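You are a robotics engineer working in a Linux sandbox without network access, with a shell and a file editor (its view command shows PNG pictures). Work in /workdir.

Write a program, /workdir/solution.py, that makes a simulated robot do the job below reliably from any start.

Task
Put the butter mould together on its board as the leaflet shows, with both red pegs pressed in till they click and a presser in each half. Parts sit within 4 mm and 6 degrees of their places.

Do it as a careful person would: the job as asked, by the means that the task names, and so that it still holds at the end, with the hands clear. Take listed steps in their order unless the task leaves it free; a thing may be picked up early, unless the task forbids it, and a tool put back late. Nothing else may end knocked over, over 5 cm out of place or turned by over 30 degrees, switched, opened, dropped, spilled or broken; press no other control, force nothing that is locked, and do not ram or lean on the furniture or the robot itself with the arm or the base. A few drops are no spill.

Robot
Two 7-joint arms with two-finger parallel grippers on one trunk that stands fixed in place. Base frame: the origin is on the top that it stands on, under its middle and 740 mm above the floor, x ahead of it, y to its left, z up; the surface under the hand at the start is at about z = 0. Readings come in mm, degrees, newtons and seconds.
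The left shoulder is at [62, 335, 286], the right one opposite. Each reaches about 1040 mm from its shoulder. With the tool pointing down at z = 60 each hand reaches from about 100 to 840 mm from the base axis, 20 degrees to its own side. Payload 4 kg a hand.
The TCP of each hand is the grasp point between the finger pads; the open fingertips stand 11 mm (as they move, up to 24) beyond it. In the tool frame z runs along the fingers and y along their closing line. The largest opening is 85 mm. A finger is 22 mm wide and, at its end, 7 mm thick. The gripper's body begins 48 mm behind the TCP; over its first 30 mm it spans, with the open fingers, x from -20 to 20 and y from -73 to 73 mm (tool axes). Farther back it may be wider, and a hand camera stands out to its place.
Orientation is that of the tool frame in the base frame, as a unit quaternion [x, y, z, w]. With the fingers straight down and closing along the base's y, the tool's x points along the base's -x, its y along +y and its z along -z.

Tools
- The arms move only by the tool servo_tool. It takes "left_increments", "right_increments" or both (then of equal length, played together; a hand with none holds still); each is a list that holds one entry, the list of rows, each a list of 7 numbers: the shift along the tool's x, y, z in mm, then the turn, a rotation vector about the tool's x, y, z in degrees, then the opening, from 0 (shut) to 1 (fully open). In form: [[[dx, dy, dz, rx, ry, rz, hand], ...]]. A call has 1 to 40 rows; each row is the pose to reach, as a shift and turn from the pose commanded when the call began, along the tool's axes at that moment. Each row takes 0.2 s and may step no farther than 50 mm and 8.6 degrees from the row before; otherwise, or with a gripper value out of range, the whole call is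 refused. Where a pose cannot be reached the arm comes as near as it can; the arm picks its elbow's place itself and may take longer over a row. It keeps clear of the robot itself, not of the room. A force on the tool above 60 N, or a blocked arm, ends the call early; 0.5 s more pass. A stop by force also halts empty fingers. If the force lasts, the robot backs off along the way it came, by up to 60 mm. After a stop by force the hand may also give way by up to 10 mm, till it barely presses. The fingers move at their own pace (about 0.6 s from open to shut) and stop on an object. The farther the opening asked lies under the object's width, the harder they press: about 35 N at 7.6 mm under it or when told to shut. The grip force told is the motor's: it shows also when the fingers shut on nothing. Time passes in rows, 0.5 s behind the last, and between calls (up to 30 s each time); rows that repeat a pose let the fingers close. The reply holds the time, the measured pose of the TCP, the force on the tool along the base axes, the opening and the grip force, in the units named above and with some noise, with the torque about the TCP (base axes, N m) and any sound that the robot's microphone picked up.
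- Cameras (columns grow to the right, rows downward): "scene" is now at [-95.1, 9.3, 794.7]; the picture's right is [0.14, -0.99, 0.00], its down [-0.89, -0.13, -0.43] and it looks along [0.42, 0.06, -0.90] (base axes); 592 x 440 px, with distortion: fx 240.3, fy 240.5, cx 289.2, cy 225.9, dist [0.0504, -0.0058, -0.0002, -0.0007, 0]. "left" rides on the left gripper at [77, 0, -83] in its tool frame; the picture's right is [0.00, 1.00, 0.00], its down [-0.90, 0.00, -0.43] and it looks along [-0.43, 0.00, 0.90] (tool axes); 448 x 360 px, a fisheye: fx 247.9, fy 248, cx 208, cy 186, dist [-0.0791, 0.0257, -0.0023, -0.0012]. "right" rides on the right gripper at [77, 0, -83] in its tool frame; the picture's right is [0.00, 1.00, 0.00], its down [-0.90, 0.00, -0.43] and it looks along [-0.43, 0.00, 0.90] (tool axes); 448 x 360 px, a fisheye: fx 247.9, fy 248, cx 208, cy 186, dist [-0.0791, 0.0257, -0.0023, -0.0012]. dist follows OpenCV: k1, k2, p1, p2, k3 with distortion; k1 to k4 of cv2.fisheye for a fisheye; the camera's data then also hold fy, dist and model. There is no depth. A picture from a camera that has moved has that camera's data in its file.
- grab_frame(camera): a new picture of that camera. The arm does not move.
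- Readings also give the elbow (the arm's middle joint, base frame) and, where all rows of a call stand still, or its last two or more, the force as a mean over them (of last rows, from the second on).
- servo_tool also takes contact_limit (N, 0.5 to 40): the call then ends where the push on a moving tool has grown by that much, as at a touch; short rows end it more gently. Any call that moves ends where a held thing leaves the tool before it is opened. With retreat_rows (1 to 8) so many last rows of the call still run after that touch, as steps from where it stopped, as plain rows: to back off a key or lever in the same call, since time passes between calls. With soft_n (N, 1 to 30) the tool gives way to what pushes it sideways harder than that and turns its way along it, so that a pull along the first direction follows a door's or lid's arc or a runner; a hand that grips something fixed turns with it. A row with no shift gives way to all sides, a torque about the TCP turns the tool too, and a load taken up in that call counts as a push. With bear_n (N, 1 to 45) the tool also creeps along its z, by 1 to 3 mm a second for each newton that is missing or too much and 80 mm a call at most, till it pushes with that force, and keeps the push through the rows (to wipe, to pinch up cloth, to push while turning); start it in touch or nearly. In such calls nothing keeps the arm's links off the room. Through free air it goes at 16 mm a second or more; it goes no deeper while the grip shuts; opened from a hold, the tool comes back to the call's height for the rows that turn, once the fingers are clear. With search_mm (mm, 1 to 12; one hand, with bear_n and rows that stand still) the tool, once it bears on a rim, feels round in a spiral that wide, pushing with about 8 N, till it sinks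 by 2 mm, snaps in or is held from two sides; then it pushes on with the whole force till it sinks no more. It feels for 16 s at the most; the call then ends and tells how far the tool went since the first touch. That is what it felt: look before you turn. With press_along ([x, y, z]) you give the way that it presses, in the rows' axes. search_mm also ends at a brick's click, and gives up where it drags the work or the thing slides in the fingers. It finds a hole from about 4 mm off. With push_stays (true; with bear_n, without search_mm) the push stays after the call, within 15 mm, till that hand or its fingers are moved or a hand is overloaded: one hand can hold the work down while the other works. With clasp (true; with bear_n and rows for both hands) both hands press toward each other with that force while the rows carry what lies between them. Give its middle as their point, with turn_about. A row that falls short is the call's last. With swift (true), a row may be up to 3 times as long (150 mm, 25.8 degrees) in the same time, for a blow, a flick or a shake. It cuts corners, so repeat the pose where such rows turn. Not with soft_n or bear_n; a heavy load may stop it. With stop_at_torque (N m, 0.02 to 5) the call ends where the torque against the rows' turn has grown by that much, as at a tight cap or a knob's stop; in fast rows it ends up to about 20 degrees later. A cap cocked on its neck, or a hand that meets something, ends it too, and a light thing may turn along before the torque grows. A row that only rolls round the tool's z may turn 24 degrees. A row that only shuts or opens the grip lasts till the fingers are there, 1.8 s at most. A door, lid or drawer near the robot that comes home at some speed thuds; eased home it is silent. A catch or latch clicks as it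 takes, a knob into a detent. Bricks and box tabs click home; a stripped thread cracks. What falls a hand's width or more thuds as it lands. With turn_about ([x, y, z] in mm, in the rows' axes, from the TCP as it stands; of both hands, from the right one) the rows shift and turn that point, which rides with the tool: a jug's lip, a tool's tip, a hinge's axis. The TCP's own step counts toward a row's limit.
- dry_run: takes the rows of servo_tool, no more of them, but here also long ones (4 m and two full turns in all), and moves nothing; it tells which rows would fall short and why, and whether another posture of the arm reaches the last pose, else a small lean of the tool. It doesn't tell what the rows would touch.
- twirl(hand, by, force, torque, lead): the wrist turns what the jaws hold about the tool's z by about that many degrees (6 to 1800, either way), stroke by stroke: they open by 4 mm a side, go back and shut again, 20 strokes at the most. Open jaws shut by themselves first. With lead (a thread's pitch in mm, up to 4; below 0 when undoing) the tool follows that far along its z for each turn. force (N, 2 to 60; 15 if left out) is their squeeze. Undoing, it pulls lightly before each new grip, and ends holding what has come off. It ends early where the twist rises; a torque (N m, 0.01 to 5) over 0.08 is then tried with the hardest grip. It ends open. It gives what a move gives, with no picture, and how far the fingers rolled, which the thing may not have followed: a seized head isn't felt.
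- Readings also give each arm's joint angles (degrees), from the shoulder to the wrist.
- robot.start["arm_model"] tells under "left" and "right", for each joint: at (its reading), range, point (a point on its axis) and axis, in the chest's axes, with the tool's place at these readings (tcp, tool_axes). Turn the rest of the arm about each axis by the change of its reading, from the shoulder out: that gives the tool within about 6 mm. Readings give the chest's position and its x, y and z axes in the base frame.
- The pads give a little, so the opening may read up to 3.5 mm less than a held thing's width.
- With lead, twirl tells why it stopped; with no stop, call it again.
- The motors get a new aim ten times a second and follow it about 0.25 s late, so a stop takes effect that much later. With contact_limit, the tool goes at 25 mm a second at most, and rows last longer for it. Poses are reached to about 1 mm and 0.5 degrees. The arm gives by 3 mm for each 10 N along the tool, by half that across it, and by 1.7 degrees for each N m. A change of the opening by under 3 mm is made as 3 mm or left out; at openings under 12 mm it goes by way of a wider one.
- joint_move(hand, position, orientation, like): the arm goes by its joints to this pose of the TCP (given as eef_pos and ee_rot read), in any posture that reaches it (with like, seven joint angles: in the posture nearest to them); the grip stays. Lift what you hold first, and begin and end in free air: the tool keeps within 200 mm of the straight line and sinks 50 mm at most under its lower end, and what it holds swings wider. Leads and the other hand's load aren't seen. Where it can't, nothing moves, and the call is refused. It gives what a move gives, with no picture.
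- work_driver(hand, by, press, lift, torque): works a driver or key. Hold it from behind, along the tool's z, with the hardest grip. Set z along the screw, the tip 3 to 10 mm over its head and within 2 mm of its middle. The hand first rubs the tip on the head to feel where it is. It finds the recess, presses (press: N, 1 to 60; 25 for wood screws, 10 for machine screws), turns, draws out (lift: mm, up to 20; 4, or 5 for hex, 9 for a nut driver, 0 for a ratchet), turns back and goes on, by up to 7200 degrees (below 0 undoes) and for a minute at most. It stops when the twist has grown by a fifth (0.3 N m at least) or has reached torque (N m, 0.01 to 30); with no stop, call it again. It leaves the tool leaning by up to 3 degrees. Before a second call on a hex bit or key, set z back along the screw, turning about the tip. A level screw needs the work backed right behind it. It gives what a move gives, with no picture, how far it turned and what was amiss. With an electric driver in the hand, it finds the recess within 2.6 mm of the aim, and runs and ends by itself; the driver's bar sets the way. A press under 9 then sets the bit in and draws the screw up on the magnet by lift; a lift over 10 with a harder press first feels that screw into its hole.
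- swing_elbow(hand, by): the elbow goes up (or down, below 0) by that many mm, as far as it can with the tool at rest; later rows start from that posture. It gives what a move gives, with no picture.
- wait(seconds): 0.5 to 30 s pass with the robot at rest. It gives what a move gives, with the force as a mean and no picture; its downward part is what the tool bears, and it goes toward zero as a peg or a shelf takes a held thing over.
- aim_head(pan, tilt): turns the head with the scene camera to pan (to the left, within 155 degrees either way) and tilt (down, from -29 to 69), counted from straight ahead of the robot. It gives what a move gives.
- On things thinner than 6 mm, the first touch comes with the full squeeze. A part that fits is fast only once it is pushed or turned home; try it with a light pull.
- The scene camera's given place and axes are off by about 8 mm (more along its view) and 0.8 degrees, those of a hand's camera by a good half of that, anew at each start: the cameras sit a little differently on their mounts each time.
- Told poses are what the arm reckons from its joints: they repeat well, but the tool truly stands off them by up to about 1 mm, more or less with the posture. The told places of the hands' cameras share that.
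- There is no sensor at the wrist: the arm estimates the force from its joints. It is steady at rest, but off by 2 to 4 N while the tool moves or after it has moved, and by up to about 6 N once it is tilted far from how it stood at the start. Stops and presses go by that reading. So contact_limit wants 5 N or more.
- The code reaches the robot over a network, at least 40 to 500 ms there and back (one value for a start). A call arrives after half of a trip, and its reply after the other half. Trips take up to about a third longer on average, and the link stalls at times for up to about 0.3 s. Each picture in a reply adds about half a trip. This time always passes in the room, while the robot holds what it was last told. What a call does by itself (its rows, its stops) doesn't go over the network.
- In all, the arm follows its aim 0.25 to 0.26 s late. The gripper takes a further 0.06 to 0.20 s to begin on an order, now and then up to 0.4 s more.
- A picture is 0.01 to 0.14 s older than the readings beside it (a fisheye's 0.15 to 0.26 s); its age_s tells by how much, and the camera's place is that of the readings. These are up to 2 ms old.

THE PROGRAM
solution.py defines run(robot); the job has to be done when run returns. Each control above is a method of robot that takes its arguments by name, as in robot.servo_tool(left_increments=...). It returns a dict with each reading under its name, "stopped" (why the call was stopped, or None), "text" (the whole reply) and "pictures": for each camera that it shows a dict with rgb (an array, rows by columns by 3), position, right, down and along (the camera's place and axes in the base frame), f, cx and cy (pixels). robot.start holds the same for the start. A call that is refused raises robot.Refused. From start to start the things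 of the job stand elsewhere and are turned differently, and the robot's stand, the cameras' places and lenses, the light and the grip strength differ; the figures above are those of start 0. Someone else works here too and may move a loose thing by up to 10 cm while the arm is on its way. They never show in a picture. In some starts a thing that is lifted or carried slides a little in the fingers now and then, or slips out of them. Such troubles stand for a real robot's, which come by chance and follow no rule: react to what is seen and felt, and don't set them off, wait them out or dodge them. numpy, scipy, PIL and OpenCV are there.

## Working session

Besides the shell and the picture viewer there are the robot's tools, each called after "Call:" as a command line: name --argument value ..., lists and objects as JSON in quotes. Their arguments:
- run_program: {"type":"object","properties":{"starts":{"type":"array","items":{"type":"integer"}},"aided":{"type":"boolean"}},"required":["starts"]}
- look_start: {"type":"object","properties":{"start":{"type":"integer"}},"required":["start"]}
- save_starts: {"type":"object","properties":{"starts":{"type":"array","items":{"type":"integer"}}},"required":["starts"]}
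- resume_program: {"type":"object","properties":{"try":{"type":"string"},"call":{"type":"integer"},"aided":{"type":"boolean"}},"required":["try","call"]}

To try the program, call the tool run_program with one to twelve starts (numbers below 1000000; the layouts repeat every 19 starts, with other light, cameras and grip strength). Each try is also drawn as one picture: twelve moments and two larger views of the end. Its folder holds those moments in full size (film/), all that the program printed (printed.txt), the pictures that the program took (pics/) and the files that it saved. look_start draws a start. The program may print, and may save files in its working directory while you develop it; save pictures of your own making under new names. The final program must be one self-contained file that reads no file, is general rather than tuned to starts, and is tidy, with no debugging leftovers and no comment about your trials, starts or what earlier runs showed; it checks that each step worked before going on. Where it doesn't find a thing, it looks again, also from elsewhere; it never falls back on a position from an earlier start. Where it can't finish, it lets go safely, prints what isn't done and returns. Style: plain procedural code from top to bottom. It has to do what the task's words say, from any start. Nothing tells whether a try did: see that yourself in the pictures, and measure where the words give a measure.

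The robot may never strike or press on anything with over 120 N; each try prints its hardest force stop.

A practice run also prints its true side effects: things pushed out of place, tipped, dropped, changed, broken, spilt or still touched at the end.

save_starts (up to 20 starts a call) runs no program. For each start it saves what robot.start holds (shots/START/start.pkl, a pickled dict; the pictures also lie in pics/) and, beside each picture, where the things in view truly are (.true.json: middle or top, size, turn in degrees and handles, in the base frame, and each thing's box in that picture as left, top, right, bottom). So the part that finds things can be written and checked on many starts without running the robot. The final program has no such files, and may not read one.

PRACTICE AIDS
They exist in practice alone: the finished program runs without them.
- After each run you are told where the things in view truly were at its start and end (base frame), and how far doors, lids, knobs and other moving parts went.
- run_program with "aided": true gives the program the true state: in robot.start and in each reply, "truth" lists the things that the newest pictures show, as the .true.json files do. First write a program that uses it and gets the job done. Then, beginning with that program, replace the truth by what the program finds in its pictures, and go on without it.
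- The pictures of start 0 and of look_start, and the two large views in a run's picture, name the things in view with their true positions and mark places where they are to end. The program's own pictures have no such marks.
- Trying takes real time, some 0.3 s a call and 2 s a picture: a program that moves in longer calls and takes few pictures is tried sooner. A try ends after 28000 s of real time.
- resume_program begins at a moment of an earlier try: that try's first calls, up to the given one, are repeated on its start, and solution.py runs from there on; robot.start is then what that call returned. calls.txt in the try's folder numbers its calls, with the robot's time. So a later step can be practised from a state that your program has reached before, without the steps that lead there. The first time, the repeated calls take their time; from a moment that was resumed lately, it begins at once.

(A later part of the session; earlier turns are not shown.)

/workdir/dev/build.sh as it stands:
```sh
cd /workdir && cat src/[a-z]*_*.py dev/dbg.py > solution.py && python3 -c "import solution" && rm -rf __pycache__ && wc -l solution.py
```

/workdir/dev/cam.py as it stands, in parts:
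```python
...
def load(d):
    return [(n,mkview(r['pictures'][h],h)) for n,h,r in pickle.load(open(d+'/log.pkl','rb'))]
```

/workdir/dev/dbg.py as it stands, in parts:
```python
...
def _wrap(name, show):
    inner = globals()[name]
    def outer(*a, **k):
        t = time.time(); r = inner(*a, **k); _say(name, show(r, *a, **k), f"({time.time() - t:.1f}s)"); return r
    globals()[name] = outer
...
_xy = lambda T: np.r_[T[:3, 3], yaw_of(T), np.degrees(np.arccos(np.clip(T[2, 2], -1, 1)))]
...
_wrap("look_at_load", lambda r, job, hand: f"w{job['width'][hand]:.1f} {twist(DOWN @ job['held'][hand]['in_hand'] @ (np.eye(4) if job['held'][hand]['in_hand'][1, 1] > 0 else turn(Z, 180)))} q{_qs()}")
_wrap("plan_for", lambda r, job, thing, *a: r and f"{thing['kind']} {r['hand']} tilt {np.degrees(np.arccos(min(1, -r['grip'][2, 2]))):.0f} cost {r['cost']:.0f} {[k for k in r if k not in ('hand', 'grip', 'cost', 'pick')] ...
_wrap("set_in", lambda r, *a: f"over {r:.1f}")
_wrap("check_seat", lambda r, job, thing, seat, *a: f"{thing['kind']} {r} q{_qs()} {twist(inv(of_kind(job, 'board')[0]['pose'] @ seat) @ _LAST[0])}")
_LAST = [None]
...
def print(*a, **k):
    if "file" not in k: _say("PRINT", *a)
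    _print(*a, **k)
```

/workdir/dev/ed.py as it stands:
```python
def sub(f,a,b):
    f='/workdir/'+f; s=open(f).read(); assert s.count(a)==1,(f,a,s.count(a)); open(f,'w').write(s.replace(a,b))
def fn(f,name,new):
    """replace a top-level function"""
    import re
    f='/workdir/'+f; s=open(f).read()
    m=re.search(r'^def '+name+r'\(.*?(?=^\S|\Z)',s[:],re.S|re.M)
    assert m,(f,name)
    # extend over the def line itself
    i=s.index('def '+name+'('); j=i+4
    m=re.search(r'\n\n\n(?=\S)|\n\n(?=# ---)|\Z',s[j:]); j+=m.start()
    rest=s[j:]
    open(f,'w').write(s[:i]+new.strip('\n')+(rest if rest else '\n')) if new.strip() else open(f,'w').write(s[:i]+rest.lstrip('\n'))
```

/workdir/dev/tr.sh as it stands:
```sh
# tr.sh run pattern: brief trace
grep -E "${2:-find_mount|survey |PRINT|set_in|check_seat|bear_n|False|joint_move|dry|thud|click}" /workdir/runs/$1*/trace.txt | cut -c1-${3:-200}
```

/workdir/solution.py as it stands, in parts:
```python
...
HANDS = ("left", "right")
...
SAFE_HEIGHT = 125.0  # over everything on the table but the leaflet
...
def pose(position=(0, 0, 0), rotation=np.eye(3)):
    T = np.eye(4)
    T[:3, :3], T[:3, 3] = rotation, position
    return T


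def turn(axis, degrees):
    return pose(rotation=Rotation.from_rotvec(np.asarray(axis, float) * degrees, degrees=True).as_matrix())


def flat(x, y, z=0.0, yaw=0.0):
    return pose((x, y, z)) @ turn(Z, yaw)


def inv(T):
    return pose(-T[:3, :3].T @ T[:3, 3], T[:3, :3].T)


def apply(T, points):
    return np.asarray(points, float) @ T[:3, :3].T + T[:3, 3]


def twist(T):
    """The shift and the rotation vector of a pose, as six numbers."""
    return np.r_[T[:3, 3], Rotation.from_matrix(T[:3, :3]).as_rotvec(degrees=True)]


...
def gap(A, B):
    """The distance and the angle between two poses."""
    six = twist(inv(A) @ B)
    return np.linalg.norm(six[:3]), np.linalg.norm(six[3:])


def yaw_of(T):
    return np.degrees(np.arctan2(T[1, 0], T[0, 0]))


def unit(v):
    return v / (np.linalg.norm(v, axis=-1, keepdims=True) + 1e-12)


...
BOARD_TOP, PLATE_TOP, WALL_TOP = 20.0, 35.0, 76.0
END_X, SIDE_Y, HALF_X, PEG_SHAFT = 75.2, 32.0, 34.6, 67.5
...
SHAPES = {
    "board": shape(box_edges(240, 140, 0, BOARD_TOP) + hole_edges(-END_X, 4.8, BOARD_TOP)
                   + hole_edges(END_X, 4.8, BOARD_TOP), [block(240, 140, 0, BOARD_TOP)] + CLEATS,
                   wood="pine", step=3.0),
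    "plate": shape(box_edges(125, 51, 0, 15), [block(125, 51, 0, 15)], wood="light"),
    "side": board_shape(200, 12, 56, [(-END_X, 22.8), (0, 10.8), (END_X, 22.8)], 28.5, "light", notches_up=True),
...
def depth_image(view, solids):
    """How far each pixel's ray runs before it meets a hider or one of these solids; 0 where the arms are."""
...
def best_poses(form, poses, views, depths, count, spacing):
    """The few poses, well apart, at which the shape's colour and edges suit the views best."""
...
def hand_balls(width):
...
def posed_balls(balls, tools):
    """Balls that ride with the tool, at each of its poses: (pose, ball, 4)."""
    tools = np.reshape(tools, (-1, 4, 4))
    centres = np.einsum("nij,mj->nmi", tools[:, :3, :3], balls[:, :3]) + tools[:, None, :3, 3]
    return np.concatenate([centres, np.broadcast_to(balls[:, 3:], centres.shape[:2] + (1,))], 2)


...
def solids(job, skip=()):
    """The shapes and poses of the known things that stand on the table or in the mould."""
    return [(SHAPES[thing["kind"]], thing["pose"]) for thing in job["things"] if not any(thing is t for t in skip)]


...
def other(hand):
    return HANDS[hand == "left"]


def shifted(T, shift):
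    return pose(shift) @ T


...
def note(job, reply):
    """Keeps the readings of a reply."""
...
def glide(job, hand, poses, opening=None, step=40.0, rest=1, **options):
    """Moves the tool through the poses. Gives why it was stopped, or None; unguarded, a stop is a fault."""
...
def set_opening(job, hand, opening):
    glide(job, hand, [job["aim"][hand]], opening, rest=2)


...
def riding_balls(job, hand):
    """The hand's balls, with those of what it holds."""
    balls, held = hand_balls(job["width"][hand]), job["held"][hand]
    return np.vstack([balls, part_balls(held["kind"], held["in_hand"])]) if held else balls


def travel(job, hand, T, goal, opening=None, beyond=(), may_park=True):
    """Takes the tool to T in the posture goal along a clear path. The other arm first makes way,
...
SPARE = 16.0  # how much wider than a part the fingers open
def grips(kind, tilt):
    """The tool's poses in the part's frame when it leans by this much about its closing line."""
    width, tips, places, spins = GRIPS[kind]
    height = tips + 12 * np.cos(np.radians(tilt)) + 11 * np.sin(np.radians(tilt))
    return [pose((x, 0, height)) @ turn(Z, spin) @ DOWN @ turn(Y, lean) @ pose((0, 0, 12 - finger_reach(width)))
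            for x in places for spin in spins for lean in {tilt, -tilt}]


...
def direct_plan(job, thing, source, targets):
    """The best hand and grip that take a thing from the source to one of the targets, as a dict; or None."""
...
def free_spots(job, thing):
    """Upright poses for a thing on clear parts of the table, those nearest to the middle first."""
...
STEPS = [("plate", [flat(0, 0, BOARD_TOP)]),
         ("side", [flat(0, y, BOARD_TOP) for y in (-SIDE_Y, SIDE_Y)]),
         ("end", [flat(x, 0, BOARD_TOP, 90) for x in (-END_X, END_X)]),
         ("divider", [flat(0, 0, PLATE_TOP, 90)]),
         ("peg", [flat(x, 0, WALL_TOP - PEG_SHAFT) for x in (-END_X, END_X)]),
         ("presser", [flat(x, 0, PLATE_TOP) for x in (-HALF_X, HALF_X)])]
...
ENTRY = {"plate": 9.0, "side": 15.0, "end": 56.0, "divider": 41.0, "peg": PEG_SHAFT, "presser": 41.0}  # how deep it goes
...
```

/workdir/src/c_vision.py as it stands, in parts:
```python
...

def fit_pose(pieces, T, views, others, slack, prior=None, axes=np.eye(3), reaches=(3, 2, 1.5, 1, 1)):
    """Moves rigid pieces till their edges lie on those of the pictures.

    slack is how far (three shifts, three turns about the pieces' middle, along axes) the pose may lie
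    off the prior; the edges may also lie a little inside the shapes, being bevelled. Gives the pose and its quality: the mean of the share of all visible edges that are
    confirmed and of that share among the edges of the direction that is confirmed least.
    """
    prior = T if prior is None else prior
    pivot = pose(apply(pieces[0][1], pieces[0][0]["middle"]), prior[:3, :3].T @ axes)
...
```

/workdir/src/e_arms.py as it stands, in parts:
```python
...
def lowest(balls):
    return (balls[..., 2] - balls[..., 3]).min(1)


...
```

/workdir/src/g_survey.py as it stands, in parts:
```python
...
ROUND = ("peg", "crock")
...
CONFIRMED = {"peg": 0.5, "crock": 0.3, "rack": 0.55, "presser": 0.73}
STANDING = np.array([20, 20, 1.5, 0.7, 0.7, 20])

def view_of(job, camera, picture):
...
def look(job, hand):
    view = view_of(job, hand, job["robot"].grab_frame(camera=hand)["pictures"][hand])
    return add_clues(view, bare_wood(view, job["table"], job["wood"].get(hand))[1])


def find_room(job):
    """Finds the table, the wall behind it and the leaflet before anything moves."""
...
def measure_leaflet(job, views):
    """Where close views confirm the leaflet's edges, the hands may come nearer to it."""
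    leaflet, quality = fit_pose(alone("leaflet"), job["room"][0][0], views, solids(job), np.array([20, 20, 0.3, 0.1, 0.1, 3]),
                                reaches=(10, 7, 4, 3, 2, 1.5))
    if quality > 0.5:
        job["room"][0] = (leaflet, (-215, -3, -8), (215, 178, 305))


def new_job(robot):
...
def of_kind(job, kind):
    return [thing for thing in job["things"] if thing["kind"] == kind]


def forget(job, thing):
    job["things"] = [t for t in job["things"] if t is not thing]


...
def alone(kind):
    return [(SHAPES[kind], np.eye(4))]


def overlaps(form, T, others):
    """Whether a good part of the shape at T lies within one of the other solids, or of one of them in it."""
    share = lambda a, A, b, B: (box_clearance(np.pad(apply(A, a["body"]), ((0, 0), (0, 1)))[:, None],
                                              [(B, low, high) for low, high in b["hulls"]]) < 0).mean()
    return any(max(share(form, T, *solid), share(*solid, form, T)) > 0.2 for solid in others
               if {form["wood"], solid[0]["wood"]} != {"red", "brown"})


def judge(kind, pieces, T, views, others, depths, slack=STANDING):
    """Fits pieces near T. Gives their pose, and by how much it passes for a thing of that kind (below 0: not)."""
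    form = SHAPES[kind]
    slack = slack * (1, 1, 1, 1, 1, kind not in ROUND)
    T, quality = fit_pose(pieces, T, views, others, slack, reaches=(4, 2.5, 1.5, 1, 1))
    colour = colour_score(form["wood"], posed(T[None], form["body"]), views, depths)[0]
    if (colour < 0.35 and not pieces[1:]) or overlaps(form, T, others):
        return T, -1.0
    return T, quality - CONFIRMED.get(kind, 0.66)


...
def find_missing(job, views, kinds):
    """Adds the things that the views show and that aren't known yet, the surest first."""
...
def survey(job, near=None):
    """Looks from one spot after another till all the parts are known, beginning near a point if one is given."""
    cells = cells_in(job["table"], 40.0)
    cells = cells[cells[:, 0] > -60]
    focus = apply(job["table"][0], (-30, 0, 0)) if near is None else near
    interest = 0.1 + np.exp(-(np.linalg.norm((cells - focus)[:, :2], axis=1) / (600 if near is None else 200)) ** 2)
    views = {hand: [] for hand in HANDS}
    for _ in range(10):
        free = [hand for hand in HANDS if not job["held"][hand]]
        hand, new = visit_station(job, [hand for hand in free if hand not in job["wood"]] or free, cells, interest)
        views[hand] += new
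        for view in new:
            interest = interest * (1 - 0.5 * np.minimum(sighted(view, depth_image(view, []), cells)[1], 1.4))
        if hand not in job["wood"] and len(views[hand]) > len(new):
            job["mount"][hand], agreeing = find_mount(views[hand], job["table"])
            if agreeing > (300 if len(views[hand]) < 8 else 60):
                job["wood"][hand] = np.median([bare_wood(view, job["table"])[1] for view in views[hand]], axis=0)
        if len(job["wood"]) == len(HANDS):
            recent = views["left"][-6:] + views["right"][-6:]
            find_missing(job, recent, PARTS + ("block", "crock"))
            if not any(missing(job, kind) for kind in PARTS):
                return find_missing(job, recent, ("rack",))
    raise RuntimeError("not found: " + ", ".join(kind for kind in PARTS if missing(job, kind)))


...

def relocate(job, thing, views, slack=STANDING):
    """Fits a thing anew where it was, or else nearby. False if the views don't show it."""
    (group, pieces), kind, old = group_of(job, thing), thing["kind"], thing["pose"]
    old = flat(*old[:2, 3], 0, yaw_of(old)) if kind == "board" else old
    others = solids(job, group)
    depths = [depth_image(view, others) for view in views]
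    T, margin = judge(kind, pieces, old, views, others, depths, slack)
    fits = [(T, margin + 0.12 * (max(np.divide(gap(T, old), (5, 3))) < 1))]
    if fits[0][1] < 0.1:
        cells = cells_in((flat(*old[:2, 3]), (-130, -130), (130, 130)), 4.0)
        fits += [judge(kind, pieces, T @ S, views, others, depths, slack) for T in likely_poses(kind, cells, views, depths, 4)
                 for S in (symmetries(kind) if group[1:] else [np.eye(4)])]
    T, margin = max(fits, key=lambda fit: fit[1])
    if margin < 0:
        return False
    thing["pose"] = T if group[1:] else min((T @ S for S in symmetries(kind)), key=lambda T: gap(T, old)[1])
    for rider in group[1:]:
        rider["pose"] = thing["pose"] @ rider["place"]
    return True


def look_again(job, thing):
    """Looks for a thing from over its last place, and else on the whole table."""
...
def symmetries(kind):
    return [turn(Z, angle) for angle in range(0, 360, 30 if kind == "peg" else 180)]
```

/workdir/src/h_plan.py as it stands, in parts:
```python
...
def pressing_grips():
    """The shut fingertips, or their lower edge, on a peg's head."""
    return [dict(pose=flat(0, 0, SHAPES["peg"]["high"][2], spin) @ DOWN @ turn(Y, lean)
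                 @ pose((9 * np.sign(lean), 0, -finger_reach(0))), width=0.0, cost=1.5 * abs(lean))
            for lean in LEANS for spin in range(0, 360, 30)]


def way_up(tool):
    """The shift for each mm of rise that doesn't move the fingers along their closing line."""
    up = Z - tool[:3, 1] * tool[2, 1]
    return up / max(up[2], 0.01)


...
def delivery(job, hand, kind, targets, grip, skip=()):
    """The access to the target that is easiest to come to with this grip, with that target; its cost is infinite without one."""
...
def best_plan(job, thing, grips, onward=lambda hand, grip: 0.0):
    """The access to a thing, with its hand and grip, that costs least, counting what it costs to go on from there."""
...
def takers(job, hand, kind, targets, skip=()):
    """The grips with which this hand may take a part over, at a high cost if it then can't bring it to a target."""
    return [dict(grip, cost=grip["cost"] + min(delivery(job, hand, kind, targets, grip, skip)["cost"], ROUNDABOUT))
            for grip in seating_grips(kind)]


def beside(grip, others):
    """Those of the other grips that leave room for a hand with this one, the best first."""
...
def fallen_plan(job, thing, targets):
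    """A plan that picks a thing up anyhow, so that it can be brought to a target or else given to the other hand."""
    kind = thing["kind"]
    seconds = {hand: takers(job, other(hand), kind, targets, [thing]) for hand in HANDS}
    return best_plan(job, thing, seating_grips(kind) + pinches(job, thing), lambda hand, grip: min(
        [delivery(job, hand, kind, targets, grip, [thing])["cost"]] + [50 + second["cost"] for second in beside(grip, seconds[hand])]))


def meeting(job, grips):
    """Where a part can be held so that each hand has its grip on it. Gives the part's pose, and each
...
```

View /workdir/dev/m.png

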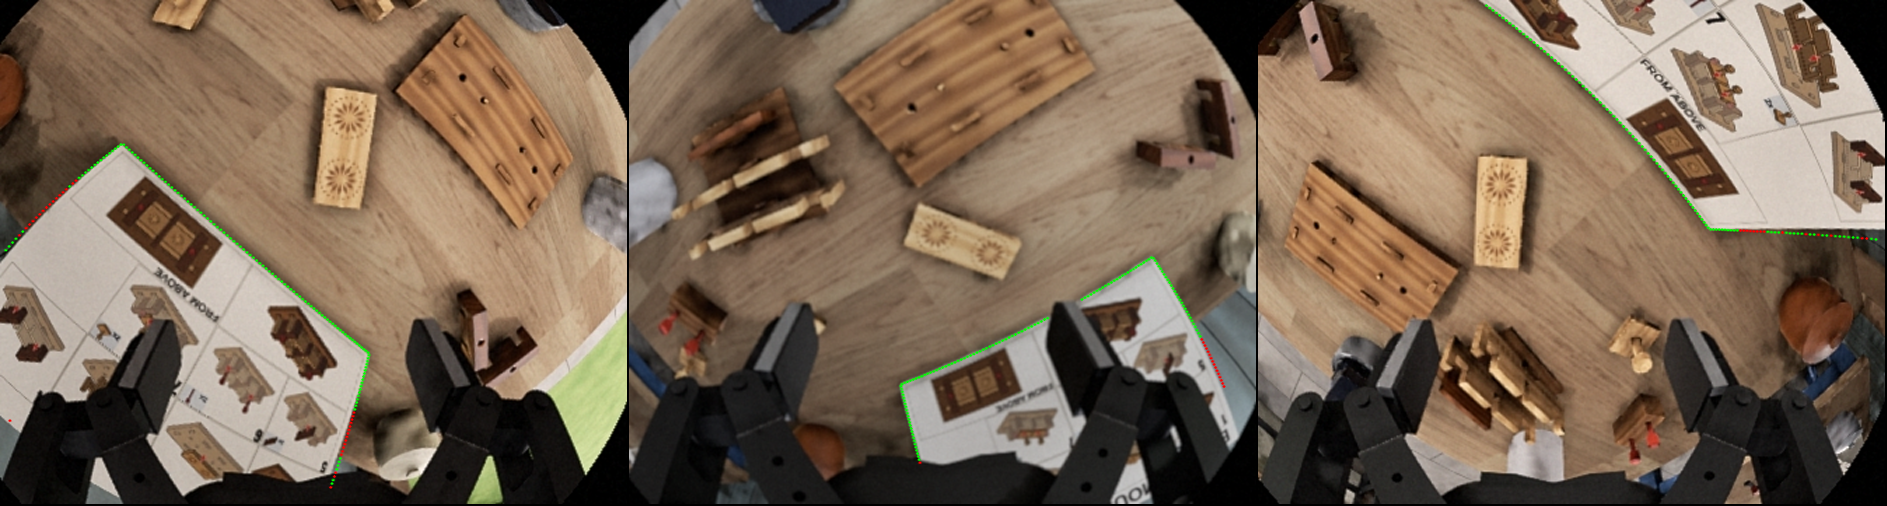

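```bash
cd /workdir && cat > src/i_work.py <<'EOF'


# ---------------------------------------------------------------- taking a part

def feel_to(job, hand, T, step=15.0, limit=8.0):
    """Moves till the tool touches something. Gives how far it stays short of T."""
    stopped = glide(job, hand, [T], step=step, contact_limit=limit)
    return gap(job["tool"][hand], T)[0] if stopped else 0.0


def holding(job, hand):
    return -5.0 < job["width"][hand] - job["held"][hand]["width"] < 3.0


def held_pose(job, hand):
    return job["tool"][hand] @ job["held"][hand]["in_hand"]


def held_grip(job, hand):
    return dict(pose=inv(job["held"][hand]["in_hand"]), width=job["held"][hand]["width"])


def look_at_load(job, hand):
    """Takes a picture, and measures in it how the part sits in the fingers: as it did, slid down, or anyhow."""
    view, tool, others = look(job, hand), job["tool"][hand], solids(job)
    if not holding(job, hand):
        raise RuntimeError("the part is no longer in the fingers")
    kind, T, closing = job["held"][hand]["kind"], held_pose(job, hand), tool[:3, 1]
    along = unit(np.cross(closing, T[:3, 2] if abs(closing @ T[:3, 2]) < 0.7 else -tool[:3, 2]))
    frame = pose(tool[:3, 3], np.column_stack([along, closing, np.cross(along, closing)]))
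    slack = np.array([8, 1, 8, 1.5, 8, {"presser": 15, "peg": 0}.get(kind, 1)])
    fit = lambda T, slack: fit_pose(alone(kind), T, [view], others, slack, axes=frame[:3, :3])
    fits = [fit(T, np.minimum(slack, limit)) for limit in ((0.5, 1, 0.5, 1, 0.15, 15), (0.3, 1, 8, 1, 0.15, 15), slack)]
    fits = [(T, quality + favour) for (T, quality), favour in zip(fits, (0.09, 0.05, 0.0))]
    if max(quality for _, quality in fits) < 0.72:
        slides = [frame @ pose((x, 0, z)) @ turn(Y, angle) @ inv(frame) @ T for x in range(-14, 15, 2)
                  for z in range(-16, 9, 2) for angle in range(-24, 25, 3)]
        fits += [fit(T, slack) for T in best_poses(SHAPES[kind], np.array(slides), [view], [depth_image(view, others)], 4, 3.0)]
    T, quality = max(fits, key=lambda fit: fit[1])
    if quality < 0.45:
        raise RuntimeError(f"the {kind} isn't seen in the fingers")
    job["held"][hand]["in_hand"] = inv(tool) @ T
    view["hiders"].append((SHAPES[kind], T))
    return view


def come_down(job, plan, opening, anchor):
    """Brings the fingers down to a thing as planned, looking for the anchor (the thing, or the board
    that it sits on) on the way. Gives how far a touch stops them short of their place."""
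    thing, hand, grip = plan["thing"], plan["hand"], plan["grip"]
    planned, up = thing["pose"], way_up(plan["over"])
    top = apply(planned, SHAPES[thing["kind"]]["points"])[:, 2].max()
    travel(job, hand, plan["over"], plan["above"], opening, [plan["below"]])
    for height in (top + 15 - lowest(posed_balls(hand_balls(opening), planned @ grip["pose"]))[0], 0.0):
        if not relocate(job, anchor, [look(job, hand)]):
            job["doubted"].append(anchor)
            raise RuntimeError(f"the {anchor['kind']} isn't where it was")
        if max(np.divide(gap(planned, thing["pose"]), (7, 5))) > 1:
            raise RuntimeError(f"the {anchor['kind']} has been moved")
        tool = thing["pose"] @ grip["pose"]
        feel_to(job, hand, shifted(tool, (job["aim"][hand][2, 3] - tool[2, 3] - 6) * up))
        short = feel_to(job, hand, shifted(tool, height * up))
        if short > 3:
            return short + height
    return short


def take(job, plan):
    """Grips a thing as planned and lifts it."""
    thing, hand, grip = plan["thing"], plan["hand"], plan["grip"]
    if come_down(job, plan, grip["width"] + SPARE, thing) > 3:
        job["doubted"].append(thing)
        raise RuntimeError(f"the fingers met something on their way to the {thing['kind']}")
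    set_opening(job, hand, 0.0)
    forget(job, thing)
    job["held"][hand] = dict(kind=thing["kind"], in_hand=inv(grip["pose"]), width=grip["width"])
    if not holding(job, hand):
        raise RuntimeError(f"the fingers didn't get hold of the {thing['kind']}")
    lift(job, hand)
    look_at_load(job, hand)


def lift(job, hand):
    """Raises the hand till all that it carries is over the things on the table."""
    aim = job["aim"][hand]
    rise, up = SAFE_HEIGHT + 3 - lowest(posed_balls(riding_balls(job, hand), aim))[0], way_up(aim)
    if rise > 3:
        up = Z if job["held"][hand] or np.linalg.norm(up) > 2 else up
        glide(job, hand, [shifted(aim, rise * share * up) for share in (0.1, 0.25, 1)], step=max(rise / 5, 5))


def let_go(job, hand, T):
    """Opens the fingers a little and rises; the part stays at T."""
    thing = dict(kind=job["held"][hand]["kind"], pose=T)
    set_opening(job, hand, job["held"][hand]["width"] + SPARE)
    job["held"][hand] = None
    job["things"].append(thing)
    lift(job, hand)
    return thing


def hand_over(job, giver, seconds):
    """The other hand takes the part over in the air with one of these grips. False if none will do."""
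    taker, kind = other(giver), job["held"][giver]["kind"]
    for second in beside(held_grip(job, giver), seconds)[:8]:
        place = meeting(job, {giver: held_grip(job, giver), taker: second})
        if place:
            break
    else:
        return False
    T, goals = place
    travel(job, giver, T @ held_grip(job, giver)["pose"], goals[giver][0], beyond=[goals[giver][1]])
    look_at_load(job, giver)
    tool = held_pose(job, giver) @ second["pose"]
    travel(job, taker, tool @ pose(-DRAWN_BACK * Z), goals[taker][1], second["width"] + 2 * SPARE, may_park=False)
    look_at_load(job, giver)
    tool = held_pose(job, giver) @ second["pose"]
    feel_to(job, taker, tool @ pose(-35 * Z))
    if feel_to(job, taker, tool) < 4:
        set_opening(job, taker, 0.0)
        job["held"][taker] = dict(kind=kind, in_hand=inv(second["pose"]), width=second["width"])
    taken = job["held"][taker] and holding(job, taker)
    leaver = giver if taken else taker
    set_opening(job, leaver, (job["held"][leaver] or second)["width"] + SPARE)
    job["held"][leaver] = None
    glide(job, leaver, [job["aim"][leaver] @ pose(-DRAWN_BACK * Z)], step=15.0)
    if not taken:
        raise RuntimeError(f"the {taker} hand didn't get hold of the {kind}")
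    look_at_load(job, taker)
    return True


def come_over(job, hand, targets):
    """Carries the held part over the target that is easiest to come to, and gives that one; None if there is none."""
    way = delivery(job, hand, job["held"][hand]["kind"], targets, held_grip(job, hand))
    if "target" in way:
        travel(job, hand, way["over"], way["above"], beyond=[way["below"]])
    return way.get("target")


def carry(job, hand, wanted):
    """The tool's pose that puts the held part at the wanted pose."""
    return wanted @ inv(held_pose(job, hand)) @ job["aim"][hand]


def put_down(job, hand, rest, onward=None):
    """Lays the held part on a clear place of the table, turned about the upright from the pose rest;
    with onward, only so that it can be brought from there to one of those targets. False if it can't."""
    kind = job["held"][hand]["kind"]
    rest = pose(-apply(rest, SHAPES[kind]["middle"]) * (1, 1, 0) - apply(rest, SHAPES[kind]["points"])[:, 2].min() * Z) @ rest
    for T in [flat(*spot, yaw) @ rest for spot in free_spots(job, kind) for yaw in range(0, 360, 90)]:
        if "target" in delivery(job, hand, kind, [T], held_grip(job, hand)) \
                and (onward is None or "hand" in direct_plan(job, dict(kind=kind, pose=T), onward)):
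            come_over(job, hand, [T])
            feel_to(job, hand, shifted(carry(job, hand, T), 20 * Z))
            feel_to(job, hand, shifted(carry(job, hand, T), -10 * Z), step=3.0, limit=6.0)
            job["doubted"].append(let_go(job, hand, T))
            return True
    return False


# ---------------------------------------------------------------- setting it in

GIVE = 0.35  # how far the arm yields for each newton


def line_up(job, hand, place):
    """Brings the held part to just over the way into its place. Gives its seat on the board, None if out of reach."""
    board, kind = of_kind(job, "board")[0], job["held"][hand]["kind"]
    for _ in range(4):
        planned = board["pose"]
        target = come_over(job, hand, [planned @ place @ S for S in symmetries(kind)])
        if target is None:
            return None
        seat = inv(planned) @ target
        for height in (22.0, 8.0, 6.0, 6.0, 6.0):
            if not relocate(job, board, [look_at_load(job, hand)]):
                job["doubted"].append(board)
                raise RuntimeError("the board isn't where it was")
            if max(np.divide(gap(planned, board["pose"]), (8, 5))) > 1:
                break
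            wanted = shifted(board["pose"] @ seat, (ENTRY[kind] + height) * Z)
            off = twist(inv(wanted) @ held_pose(job, hand))
            if height < 8 and np.hypot(*off[:2]) < 1.5 and np.linalg.norm(off[3:]) < 1.5:
                return seat
            if feel_to(job, hand, carry(job, hand, wanted)) > 3:
                break
        lift(job, hand)
    raise RuntimeError(f"the {kind} can't be lined up with its place")


def press_down(job, hand, forces, **options):
    """Bears straight down with one force after the other till something clicks, and eases off."""
    clicks = job["clicks"]
    for force in forces:
        if job["clicks"] == clicks:
            down = (job["aim"][hand][:3, :3].T @ -Z).tolist()
            glide(job, hand, [job["aim"][hand]], rest=9, bear_n=force, press_along=down, **options)
            job["aim"][hand] = shifted(job["tool"][hand], -GIVE * job["force"][hand][2] * Z)
    glide(job, hand, [shifted(job["tool"][hand], -0.5 * Z)], step=5.0)


def set_in(job, hand, seat):
    """Lowers the lined-up part into its seat. Gives how far it stays over it."""
    board, kind = of_kind(job, "board")[0], job["held"][hand]["kind"]
    target = board["pose"] @ seat
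    home, over = carry(job, hand, target), lambda: held_pose(job, hand)[2, 3] - target[2, 3]
    outward = 2.0 * unit(board["pose"][:3, :2] @ seat[:2, 3]) * (kind == "side")
    way = [outward + (over() - 3) * Z, outward + 12.5 * Z, 10 * Z] if outward.any() else [(over() - 3) * Z]
    glide(job, hand, [shifted(home, shift) for shift in way + [-7 * Z]], step=3.0, contact_limit=7.0)
    if over() > 1.5:
        press_down(job, hand, [13])
    if over() > (PEG_SHAFT - 8 if kind == "peg" else 3.5):
        press_down(job, hand, [13], search_mm=4)
    if kind == "peg" and over() < PEG_SHAFT - 8:
        press_down(job, hand, [20, 25, 25, 30])
    return over()


def press_peg(job, peg):
    """Presses a peg that stands in its hole home with the shut fingertips."""
    board, clicks = of_kind(job, "board")[0], job["clicks"]
    plan = best_plan(job, peg, pressing_grips())
    if "hand" not in plan:
        raise RuntimeError("no hand can press the peg")
    hand, home = plan["hand"], flat(*peg["place"][:2, 3], WALL_TOP - PEG_SHAFT, yaw_of(peg["place"]))
    if not come_down(job, plan, 0.0, board):
        feel_to(job, hand, board["pose"] @ home @ plan["grip"]["pose"], step=3.0)
    press_down(job, hand, [20, 26, 32, 38, 45, 45])
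    over = (job["tool"][hand] @ inv(plan["grip"]["pose"]))[2, 3] - (board["pose"] @ home)[2, 3]
    peg["locked"] = job["clicks"] > clicks or abs(over) < 1.8
    peg["place"] = shifted(home, max(over, 0) * Z * (not peg["locked"]))
    lift(job, hand)
    if not peg["locked"]:
        raise RuntimeError("the peg didn't click")


def fill(job, kind, place):
    """One attempt to bring a part of this kind into its place, or at least nearer to that."""
    board, hand = of_kind(job, "board")[0], next((hand for hand in HANDS if job["held"][hand]), None)
    if rider_at(job, kind, place):
        return press_peg(job, rider_at(job, kind, place))
    targets = [board["pose"] @ place @ S for S in symmetries(kind)]
    if hand is None:
        loose = [thing for thing in of_kind(job, kind) if "place" not in thing]
        plan = min([direct_plan(job, thing, targets) for thing in loose], key=cost_of)
        if "hand" not in plan:
            plan = min([fallen_plan(job, thing, targets) for thing in loose], key=cost_of)
        if "hand" not in plan:
            job["doubted"] += loose
            raise RuntimeError(f"no hand can take the {kind}")
        hand = plan["hand"]
        take(job, plan)
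    seat = line_up(job, hand, place)
    if seat is None:
        seconds = takers(job, other(hand), kind, targets)
        if not (hand_over(job, hand, [grip for grip in seconds if grip["cost"] < ROUNDABOUT])
                or (kind != "peg" and put_down(job, hand, np.eye(4), targets)) or hand_over(job, hand, seconds)):
            raise RuntimeError(f"the {kind} can't be brought to its place")
        return
    clicks, over = job["clicks"], set_in(job, hand, seat)
    if over > (PEG_SHAFT - 15 if kind == "peg" else 3.5):
        raise RuntimeError(f"the {kind} doesn't go in")
    locked = kind != "peg" or job["clicks"] > clicks
    seat = seat if locked else shifted(seat, max(over, 4.0) * Z)
    thing = let_go(job, hand, board["pose"] @ seat)
    view = look(job, hand)
    if not (relocate(job, board, [view]) and is_seated(job, thing, seat, [view])):
        job["doubted"].append(thing)
        raise RuntimeError(f"the {kind} isn't seen in its seat")
    thing.update(place=seat, pose=board["pose"] @ seat, locked=locked)


def recover(job):
    """After a mishap: a hand that has lost its part notes where, and both go up."""
    for hand in HANDS:
        job["aim"][hand] = job["tool"][hand]
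        if job["held"][hand] and not holding(job, hand):
            job["doubted"].append(dict(kind=job["held"][hand]["kind"], pose=held_pose(job, hand)))
            job["held"][hand] = None
            if job["width"][hand] > 3:
                set_opening(job, hand, job["width"][hand] + SPARE)
        lift(job, hand)
EOF
cat > src/z_run.py <<'EOF'


def open_steps(job):
    """The kinds and places that are still to be done, in the leaflet's order."""
    return [(kind, place) for kind, places in STEPS for place in places if not (rider_at(job, kind, place) or {}).get("locked")]


def run(robot):
    job = new_job(robot)
    find_room(job)
    survey(job)
    troubles = 0
    while open_steps(job) and troubles < 8:
        try:
            while job["doubted"]:
                look_again(job, job["doubted"].pop())
            if open_steps(job):
                fill(job, *open_steps(job)[0])
        except (RuntimeError, robot.Refused) as trouble:
            print(trouble)
            troubles += 1
            if "not found" in str(trouble): return
            recover(job)
EOF
cat > /tmp/e.py <<'EOF'
exec(open('/workdir/dev/ed.py').read())
f='src/g_survey.py'
sub('src/c_vision.py','reaches=(3, 2, 1.5, 1, 1)):','reaches=(4, 2.5, 1.5, 1, 1)):')
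sub(f,'''    slack = slack * (1, 1, 1, 1, 1, kind not in ROUND)
    T, quality = fit_pose(pieces, T, views, others, slack, reaches=(4, 2.5, 1.5, 1, 1))''','''    T, quality = fit_pose(pieces, T, views, others, slack * (1, 1, 1, 1, 1, kind not in ROUND or T[2, 2] < 0.9))''')
sub(f,'''               if {form["wood"], solid[0]["wood"]} != {"red", "brown"})''','''               if not (T[2, 2] > 0.97 and "red" in (form["wood"], solid[0]["wood"]) and form["wood"] != solid[0]["wood"]))''')
sub(f,'''STANDING = np.array([20, 20, 1.5, 0.7, 0.7, 20])''','''STANDING, LEVEL = np.array([20, 20, 1.5, 0.7, 0.7, 20]), np.array([20, 20, 1, 0.1, 0.1, 20])  # slacks for fit_pose''')
sub(f,'''def relocate(job, thing, views, slack=STANDING):''','''def rider_at(job, kind, place):
    return next((t for t in of_kind(job, kind) if "place" in t and np.hypot(*(t["place"] - place)[:2, 3]) < 5), None)


def is_seated(job, thing, seat, views):
    """Whether the views show a part in its seat, or not clearly off it."""
    wanted, others = of_kind(job, "board")[0]["pose"] @ seat, solids(job, [thing])
    slack = np.array([3, 3, 3, 2, 2, 3 * (thing["kind"] != "peg")])
    (_, seated), (T, free) = [fit_pose(alone(thing["kind"]), wanted, views, others, share * slack) for share in (0.1, 1)]
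    distance, angle = gap(T, wanted)
    return seated > max(0.45, free - 0.1) or (free > 0.5 and distance < 4 and angle < 3.5)


def relocate(job, thing, views):''')
sub(f,'''    old = flat(*old[:2, 3], 0, yaw_of(old)) if kind == "board" else old
''','''    old, slack = (flat(*old[:2, 3], 0, yaw_of(old)), LEVEL) if kind == "board" else (old, STANDING)
''')
sub(f,'''                return find_missing(job, recent, ("rack",))''','''                find_missing(job, recent, ("rack",))
                return measure_leaflet(job, recent)''')
sub(f,'''    view = view_of(job, hand, job["robot"].grab_frame(camera=hand)["pictures"][hand])''','''    view = view_of(job, hand, note(job, job["robot"].grab_frame(camera=hand))["pictures"][hand])''')
f='dev/dbg.py'
sub(f,'''_wrap("plan_for", lambda r, job, thing, *a: r and f"{thing['kind']} {r['hand']} tilt {np.degrees(np.arccos(min(1, -r['grip'][2, 2]))):.0f} cost {r['cost']:.0f} {[k for k in r if k not in ('hand', 'grip', 'cost', 'pick')]}")''',
'''_plan = lambda r, job, thing, *a: f"{thing['kind']} " + (f"{r['hand']} tilt {np.degrees(np.arccos(min(1, -r['over'][2, 2]))):.0f} cost {r['cost']:.0f} w{r['grip']['width']} at {r['grip']['pose'][:3, 3]}" if "hand" in r else "none")
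_wrap("direct_plan", _plan)
_wrap("fallen_plan", _plan)
_wrap("meeting", lambda r, job, grips: r and f"{_xy(r[0])} " + " ".join(f"{h} at {g['pose'][:3, 3]} z {(r[0] @ g['pose'])[:3, 2].round(2)}" for h, g in grips.items()))''')
sub(f,'''_wrap("check_seat", lambda r, job, thing, seat, *a:''','''_wrap("is_seated", lambda r, job, thing, seat, *a:''')
EOF
python /tmp/e.py; sed -i 's/check_seat/is_seated/' dev/tr.sh; sh dev/build.sh; python -c "
import ast;ast.parse(open('solution.py').read())"; python -m pyflakes solution.py 2>/dev/null | head; python - <<'EOF'
import pickle
s=pickle.load(open('/workdir/shots/0/start.pkl','rb')); print(s['text'][:300])
import json; print({k:v for k,v in s['pictures']['left'].items() if k!='rgb'})
EOF
```

```text
1791 solution.py
time_s: 0.0
left_eef_pos: [452.8, 80.5, 320.2]
left_ee_rot: [0.0, 1.0, 0.0, 0.0]
left_ft_force: [0.0, 0.0, 0.0]
left_moment: [0.0, 0.0, 0.0]
left_width: 85.1
left_grasp_force: 0.0
left_joint angles: [19.1, 23.0, -20.4, 76.6, 7.9, 81.8, 140.8]
left_elbow: [215.9, 282.1, 674.0]
right_eef_pos: [520.8, 
{'position': array([376.1,  81.4, 403.1]), 'right': array([-0.0015,  1.    , -0.001 ]), 'down': array([0.9024, 0.0018, 0.4309]), 'along': array([ 4.309e-01, -3.000e-04, -9.024e-01]), 'f': 247.9, 'cx': 208.0, 'cy': 186.0, 'fy': 248.0, 'dist': array([-0.0791,  0.0257, -0.0023, -0.0012]), 'model': 'fisheye', 'age_s': 0.248}
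```

Call:
run_program --starts '[2,5]' --aided true

```text
start 2: the program ran to its end; ended at 568 s after 310 calls; force stops 0; side effects: none; picture: runs/015_start2/film.png
truly, at the start (base frame, mm): mould board middle [177.0, 97.0, 14.0], turned -83.0 degrees; carved plate middle [343.0, -4.0, 8.0], turned -141.0 degrees; long side board middle [144.0, -167.0, 36.0], turned -104.0 degrees; thick end board middle [348.0, 407.0, 28.0], turned -6.0 degrees; butter presser middle [338.0, -246.0, 34.0], turned -162.0 degrees; long side board middle [194.0, -179.0, 36.0], turned -104.0 degrees; thick end board middle [366.0, 298.0, 28.0], turned 66.0 degrees; butter presser middle [305.0, -514.0, 34.0], turned 26.0 degrees; thin divider middle [93.0, -154.0, 28.0], turned -104.0 degrees; locking peg middle [216.0, -396.0, 50.0], turned -69.0 degrees; locking peg middle [262.0, -378.0, 50.0], turned -69.0 degrees; leaflet middle [600.0, 20.0, 133.0], turned -89.0 degrees; cream crock middle [570.0, -420.0, 59.0], turned -90.0 degrees; peg block middle [239.0, -387.0, 23.0], turned -69.0 degrees; draining rack middle [144.0, -167.0, 10.0], turned -104.0 degrees
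truly, at the end (base frame, mm): mould board middle [177.0, 97.0, 14.0], turned -83.0 degrees; carved plate middle [177.0, 97.0, 28.0], turned -83.0 degrees; long side board middle [209.0, 100.0, 48.0], turned 97.0 degrees; thick end board middle [168.0, 171.0, 48.0], turned 7.0 degrees; butter presser middle [181.0, 62.0, 69.0], turned -83.0 degrees; long side board middle [145.0, 92.0, 48.0], turned -83.0 degrees; thick end board middle [186.0, 21.0, 48.0], turned 7.0 degrees; butter presser middle [173.0, 131.0, 69.0], turned 97.0 degrees; thin divider middle [177.0, 96.0, 55.0], turned -173.0 degrees; locking peg middle [168.0, 171.0, 53.0], turned 145.0 degrees; locking peg middle [186.0, 22.0, 53.0], turned -6.0 degrees; draining rack middle [143.0, -166.0, 10.0], turned -104.0 degrees; butter crock middle [570.0, 420.0, 59.0], turned -90.0 degrees; leaflet middle [600.0, 20.0, 133.0], turned -89.0 degrees

start 5: the program crashed; ended at 146 s after 58 calls; force stops 0; side effects: none; picture: runs/015_start5/film.png
truly, at the start (base frame, mm): mould board middle [252.0, -68.0, 14.0], turned -40.0 degrees; carved plate middle [485.0, -276.0, 8.0], turned 86.0 degrees; long side board middle [264.0, -345.0, 36.0], turned -53.0 degrees; thick end board middle [389.0, 234.0, 28.0], turned 5.0 degrees; butter presser middle [423.0, -571.0, 34.0], turned 37.0 degrees; long side board middle [306.0, -313.0, 36.0], turned -53.0 degrees; thick end board middle [132.0, 170.0, 28.0], turned 135.0 degrees; butter presser middle [262.0, -704.0, 34.0], turned 112.0 degrees; thin divider middle [223.0, -376.0, 28.0], turned -53.0 degrees; locking peg middle [280.0, -501.0, 50.0], turned -85.0 degrees; locking peg middle [330.0, -497.0, 50.0], turned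 -85.0 degrees; leaflet middle [635.0, -117.0, 133.0], turned -91.0 degrees; peg block middle [305.0, -499.0, 23.0], turned -85.0 degrees; draining rack middle [264.0, -345.0, 10.0], turned -53.0 degrees; cream crock middle [620.0, -620.0, 59.0], turned -90.0 degrees; butter crock middle [620.0, 220.0, 59.0], turned -90.0 degrees
truly, at the end (base frame, mm): mould board middle [252.0, -68.0, 14.0], turned -40.0 degrees; carved plate middle [483.0, -280.0, 8.0], turned 85.0 degrees; long side board middle [264.0, -345.0, 36.0], turned -53.0 degrees; thick end board middle [389.0, 234.0, 28.0], turned 5.0 degrees; butter presser middle [423.0, -571.0, 34.0], turned 37.0 degrees; long side board middle [306.0, -313.0, 36.0], turned -53.0 degrees; thick end board middle [132.0, 170.0, 28.0], turned 135.0 degrees; butter presser middle [262.0, -704.0, 34.0], turned 112.0 degrees; thin divider middle [223.0, -376.0, 28.0], turned -53.0 degrees; locking peg middle [280.0, -501.0, 50.0], turned -85.0 degrees; locking peg middle [330.0, -497.0, 50.0], turned -85.0 degrees; draining rack middle [264.0, -345.0, 10.0], turned -53.0 degrees; peg block middle [305.0, -499.0, 23.0], turned -85.0 degrees; leaflet middle [635.0, -117.0, 133.0], turned -91.0 degrees; cream crock middle [620.0, -620.0, 59.0], turned -90.0 degrees
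the right arm didn't get there (stopped in row 7 (right hand): the held thing left the tool; the commanded pose is now the measured one)
Traceback (most recent call last):
  File "solution.py", line 1717, in run
    fill(job, *open_steps(job)[0])
    ~~~~^^^^^^^^^^^^^^^^^^^^^^^^^^
  File "solution.py", line 1662, in fill
    plan = min([direct_plan(job, thing, targets) for thing in loose], key=cost_of)
ValueError: min() iterable argument is empty
```

View /workdir/runs/015_start2/film.png

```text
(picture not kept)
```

```bash
cd /workdir && sh dev/tr.sh 015_start2 "peg|presser|PRINT|bear|set_in|is_seated" 170 | tail -48; sh dev/tr.sh 015_start5 "." 170 | tail -14
```

```text
[40] survey plate[342.  -4.   0.  39.   0.] end[365. 298.  -0.  66.   0.] board[176.  96.  -0.  97.   0.] peg[ 215. -397.    6.   -0.    0.] end[348. 407.  -0.  -5.   0.]
[65] set_in over -0.3 (5.0s)
[68] is_seated plate True q[0.94, 0.95] [ 1.  -0.1  0.9 -0.   1.1 -0.1] (0.0s)
[93] set_in over -0.4 (5.2s)
[96] is_seated side True q[0.87, 0.88] [ 0.9  0.1 -0.2  0.1 -0.3  0.2] (0.1s)
[117] set_in over 0.2 (6.1s)
[120] is_seated side True q[0.85, 0.85] [-0.6 -0.3  0.2 -0.9  0.4  0. ] (0.1s)
[139] set_in over 0.1 (11.3s)
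[142] is_seated end True q[0.9, 0.89] [ 0.4  0.  -1.2  0.3  0.5 -0.2] (0.1s)
[163] set_in over -0.0 (12.4s)
[166] is_seated end True q[0.91, 0.91] [ 0.1 -0.5 -0.4 -0.1 -0.5  0.3] (0.1s)
[185] set_in over 0.1 (9.3s)
[188] is_seated divider True q[0.83, 0.83] [ 0.1 -0.  -0.6  0.3 -0.6  0.4] (0.1s)
[188] direct_plan peg right tilt 27 cost 29 w18.0 at [ 4.7 -2.7 96.9] (3.8s)
[188] direct_plan peg right tilt 14 cost 21 w18.0 at [ 2.9 -0.  96.5] (2.3s)
[191] relocate peg True [ 261.8 -378.1    5.7    0.     0.2] q[0.78] (0.1s)
[194] relocate peg True [ 261.7 -377.5    5.9    0.     0.4] q[0.84] (0.1s)
[212] servo_tool right {'bear_n': 13} STOP:  pos [186.2  23.3 136.7] F [-0.5 -0.1 12.7] w 17.6 []
[214] servo_tool right {'bear_n': 20} STOP:  pos [186.4  24.8 134.6] F [ 0.   0.7 19.9] w 17.6 []
[215] servo_tool right {'bear_n': 25} STOP:  pos [186.5  24.6 110.6] F [ 0.   0.8 14.4] w 17.6 []
[216] servo_tool right {'bear_n': 25} STOP:  pos [186.3  25.  101.2] F [-1.  -0.6 23.9] w 17.6 ['heard: snap']
[217] set_in over -1.3 (45.3s)
[220] is_seated peg True q[0.54, 0.86] [ 1.7  0.6  1.3 -0.1 -0.   0. ] (0.0s)
[220] direct_plan peg left tilt 27 cost 29 w18.0 at [ 0.   5.5 96.9] (3.2s)
[227] relocate peg True [ 216.1 -396.     6.    -0.     0.1] q[0.84] (0.1s)
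[230] relocate peg True [ 216.4 -395.6    6.9   -0.     0.1] q[0.8] (0.1s)
[249] servo_tool left {'bear_n': 13} STOP:  pos [171.1 165.7 138.8] F [-1.1 -0.9 11.3] w 17.6 []
[251] servo_tool left {'bear_n': 20} STOP:  pos [171.2 165.6 137. ] F [-1.  -2.4 20.3] w 17.6 []
[252] servo_tool left {'bear_n': 25} STOP:  pos [171.3 165.5 122. ] F [ 1.  -1.7 14.4] w 17.6 []
[253] servo_tool left {'bear_n': 25} STOP:  pos [171.2 165.7 106.6] F [ 0.2  0.2 16. ] w 17.6 ['heard: snap']
[254] set_in over 0.1 (50.2s)
[257] is_seated peg True q[0.88, 0.87] [-0.2  0.4  1.8 -0.5  0.1 -0. ] (0.0s)
[257] direct_plan presser right tilt 0 cost 3 w24.0 at [ 0.   0.  70.8] (0.0s)
[257] direct_plan presser left tilt 0 cost 3 w24.0 at [ 0.   0.  70.8] (0.0s)
[261] relocate presser True [ 337.8 -245.4    1.    17.6    0.1] q[0.8] (0.1s)
[264] relocate presser True [ 338.3 -245.3    1.1   17.7    0.5] q[0.84] (0.1s)
[277] set_in over 0.8 (7.8s)
[280] is_seated presser True q[0.8, 0.8] [-1.   0.4  2.6  0.2 -0.5 -0.9] (0.1s)
[280] direct_plan presser right tilt 0 cost 3 w24.0 at [ 0.   0.  70.8] (0.0s)
[283] relocate presser True [ 304.2 -513.6    1.6   26.5    0.2] q[0.85] (0.1s)
[286] relocate presser True [ 304.4 -513.     1.3   26.2    0.6] q[0.71, 0.71, 0.53, 0.42, 0.42] (0.5s)
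[306] servo_tool right {'bear_n': 13} STOP:  pos [172.2 130.3 107.1] F [-2.2 -3.7 12.6] w 24.1 []
[307] set_in over 1.7 (18.3s)
[310] is_seated presser True q[0.74, 0.81] [-0.7 -0.2  2.8  0.2  0.1 -0.7] (0.1s)
[34] pic 10 left survey/visit_station/look
[37] pic 11 left survey/visit_station/look
[37] find_mount (array([  2.5,   2.7, -11.3,  -0.2,   0.4,  -0.4]), np.int64(2227)) (9.9s)
[37] survey peg[ 280. -501.    6.   -0.    0.] plate[ 485. -276.    0.   86.    0.] board[252. -68.   1. 140.   0.] peg[ 330. -497.    6.    0.    0.] end[132. 170.  -0. 
[37] direct_plan plate right tilt 0 cost 28 w51.0 at [ 0.   0.  23.1] (0.3s)
[42] pic 12 right take/come_down/look
[42] relocate plate True [ 485.3 -275.9   -0.    86.3    0.1] q[0.93] (0.1s)
[45] pic 13 right take/come_down/look
[45] relocate plate True [ 485.7 -275.9   -0.3   86.3    0.3] q[0.92] (0.1s)
[49] servo_tool right {} STOP: stopped in row 7 (right hand): the held thing left the tool; pos [ 485.  -276.4  153.2] F [ 0.  -0.2 -0.7] w 28.8 ['heard: thud']
[49] PRINT the right arm didn't get there (stopped in row 7 (right hand): the held thing left the tool; the commanded pose is now the measured one)
[53] pic 14 right look_again/visit_station/look
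[58] pic 15 right look_again/visit_station/look
[58] relocate plate True [ 482.6 -280.8    0.1   85.3    0.1] q[0.36, 0.95, 0.55, 0.63, 0.48] (0.9s)
```

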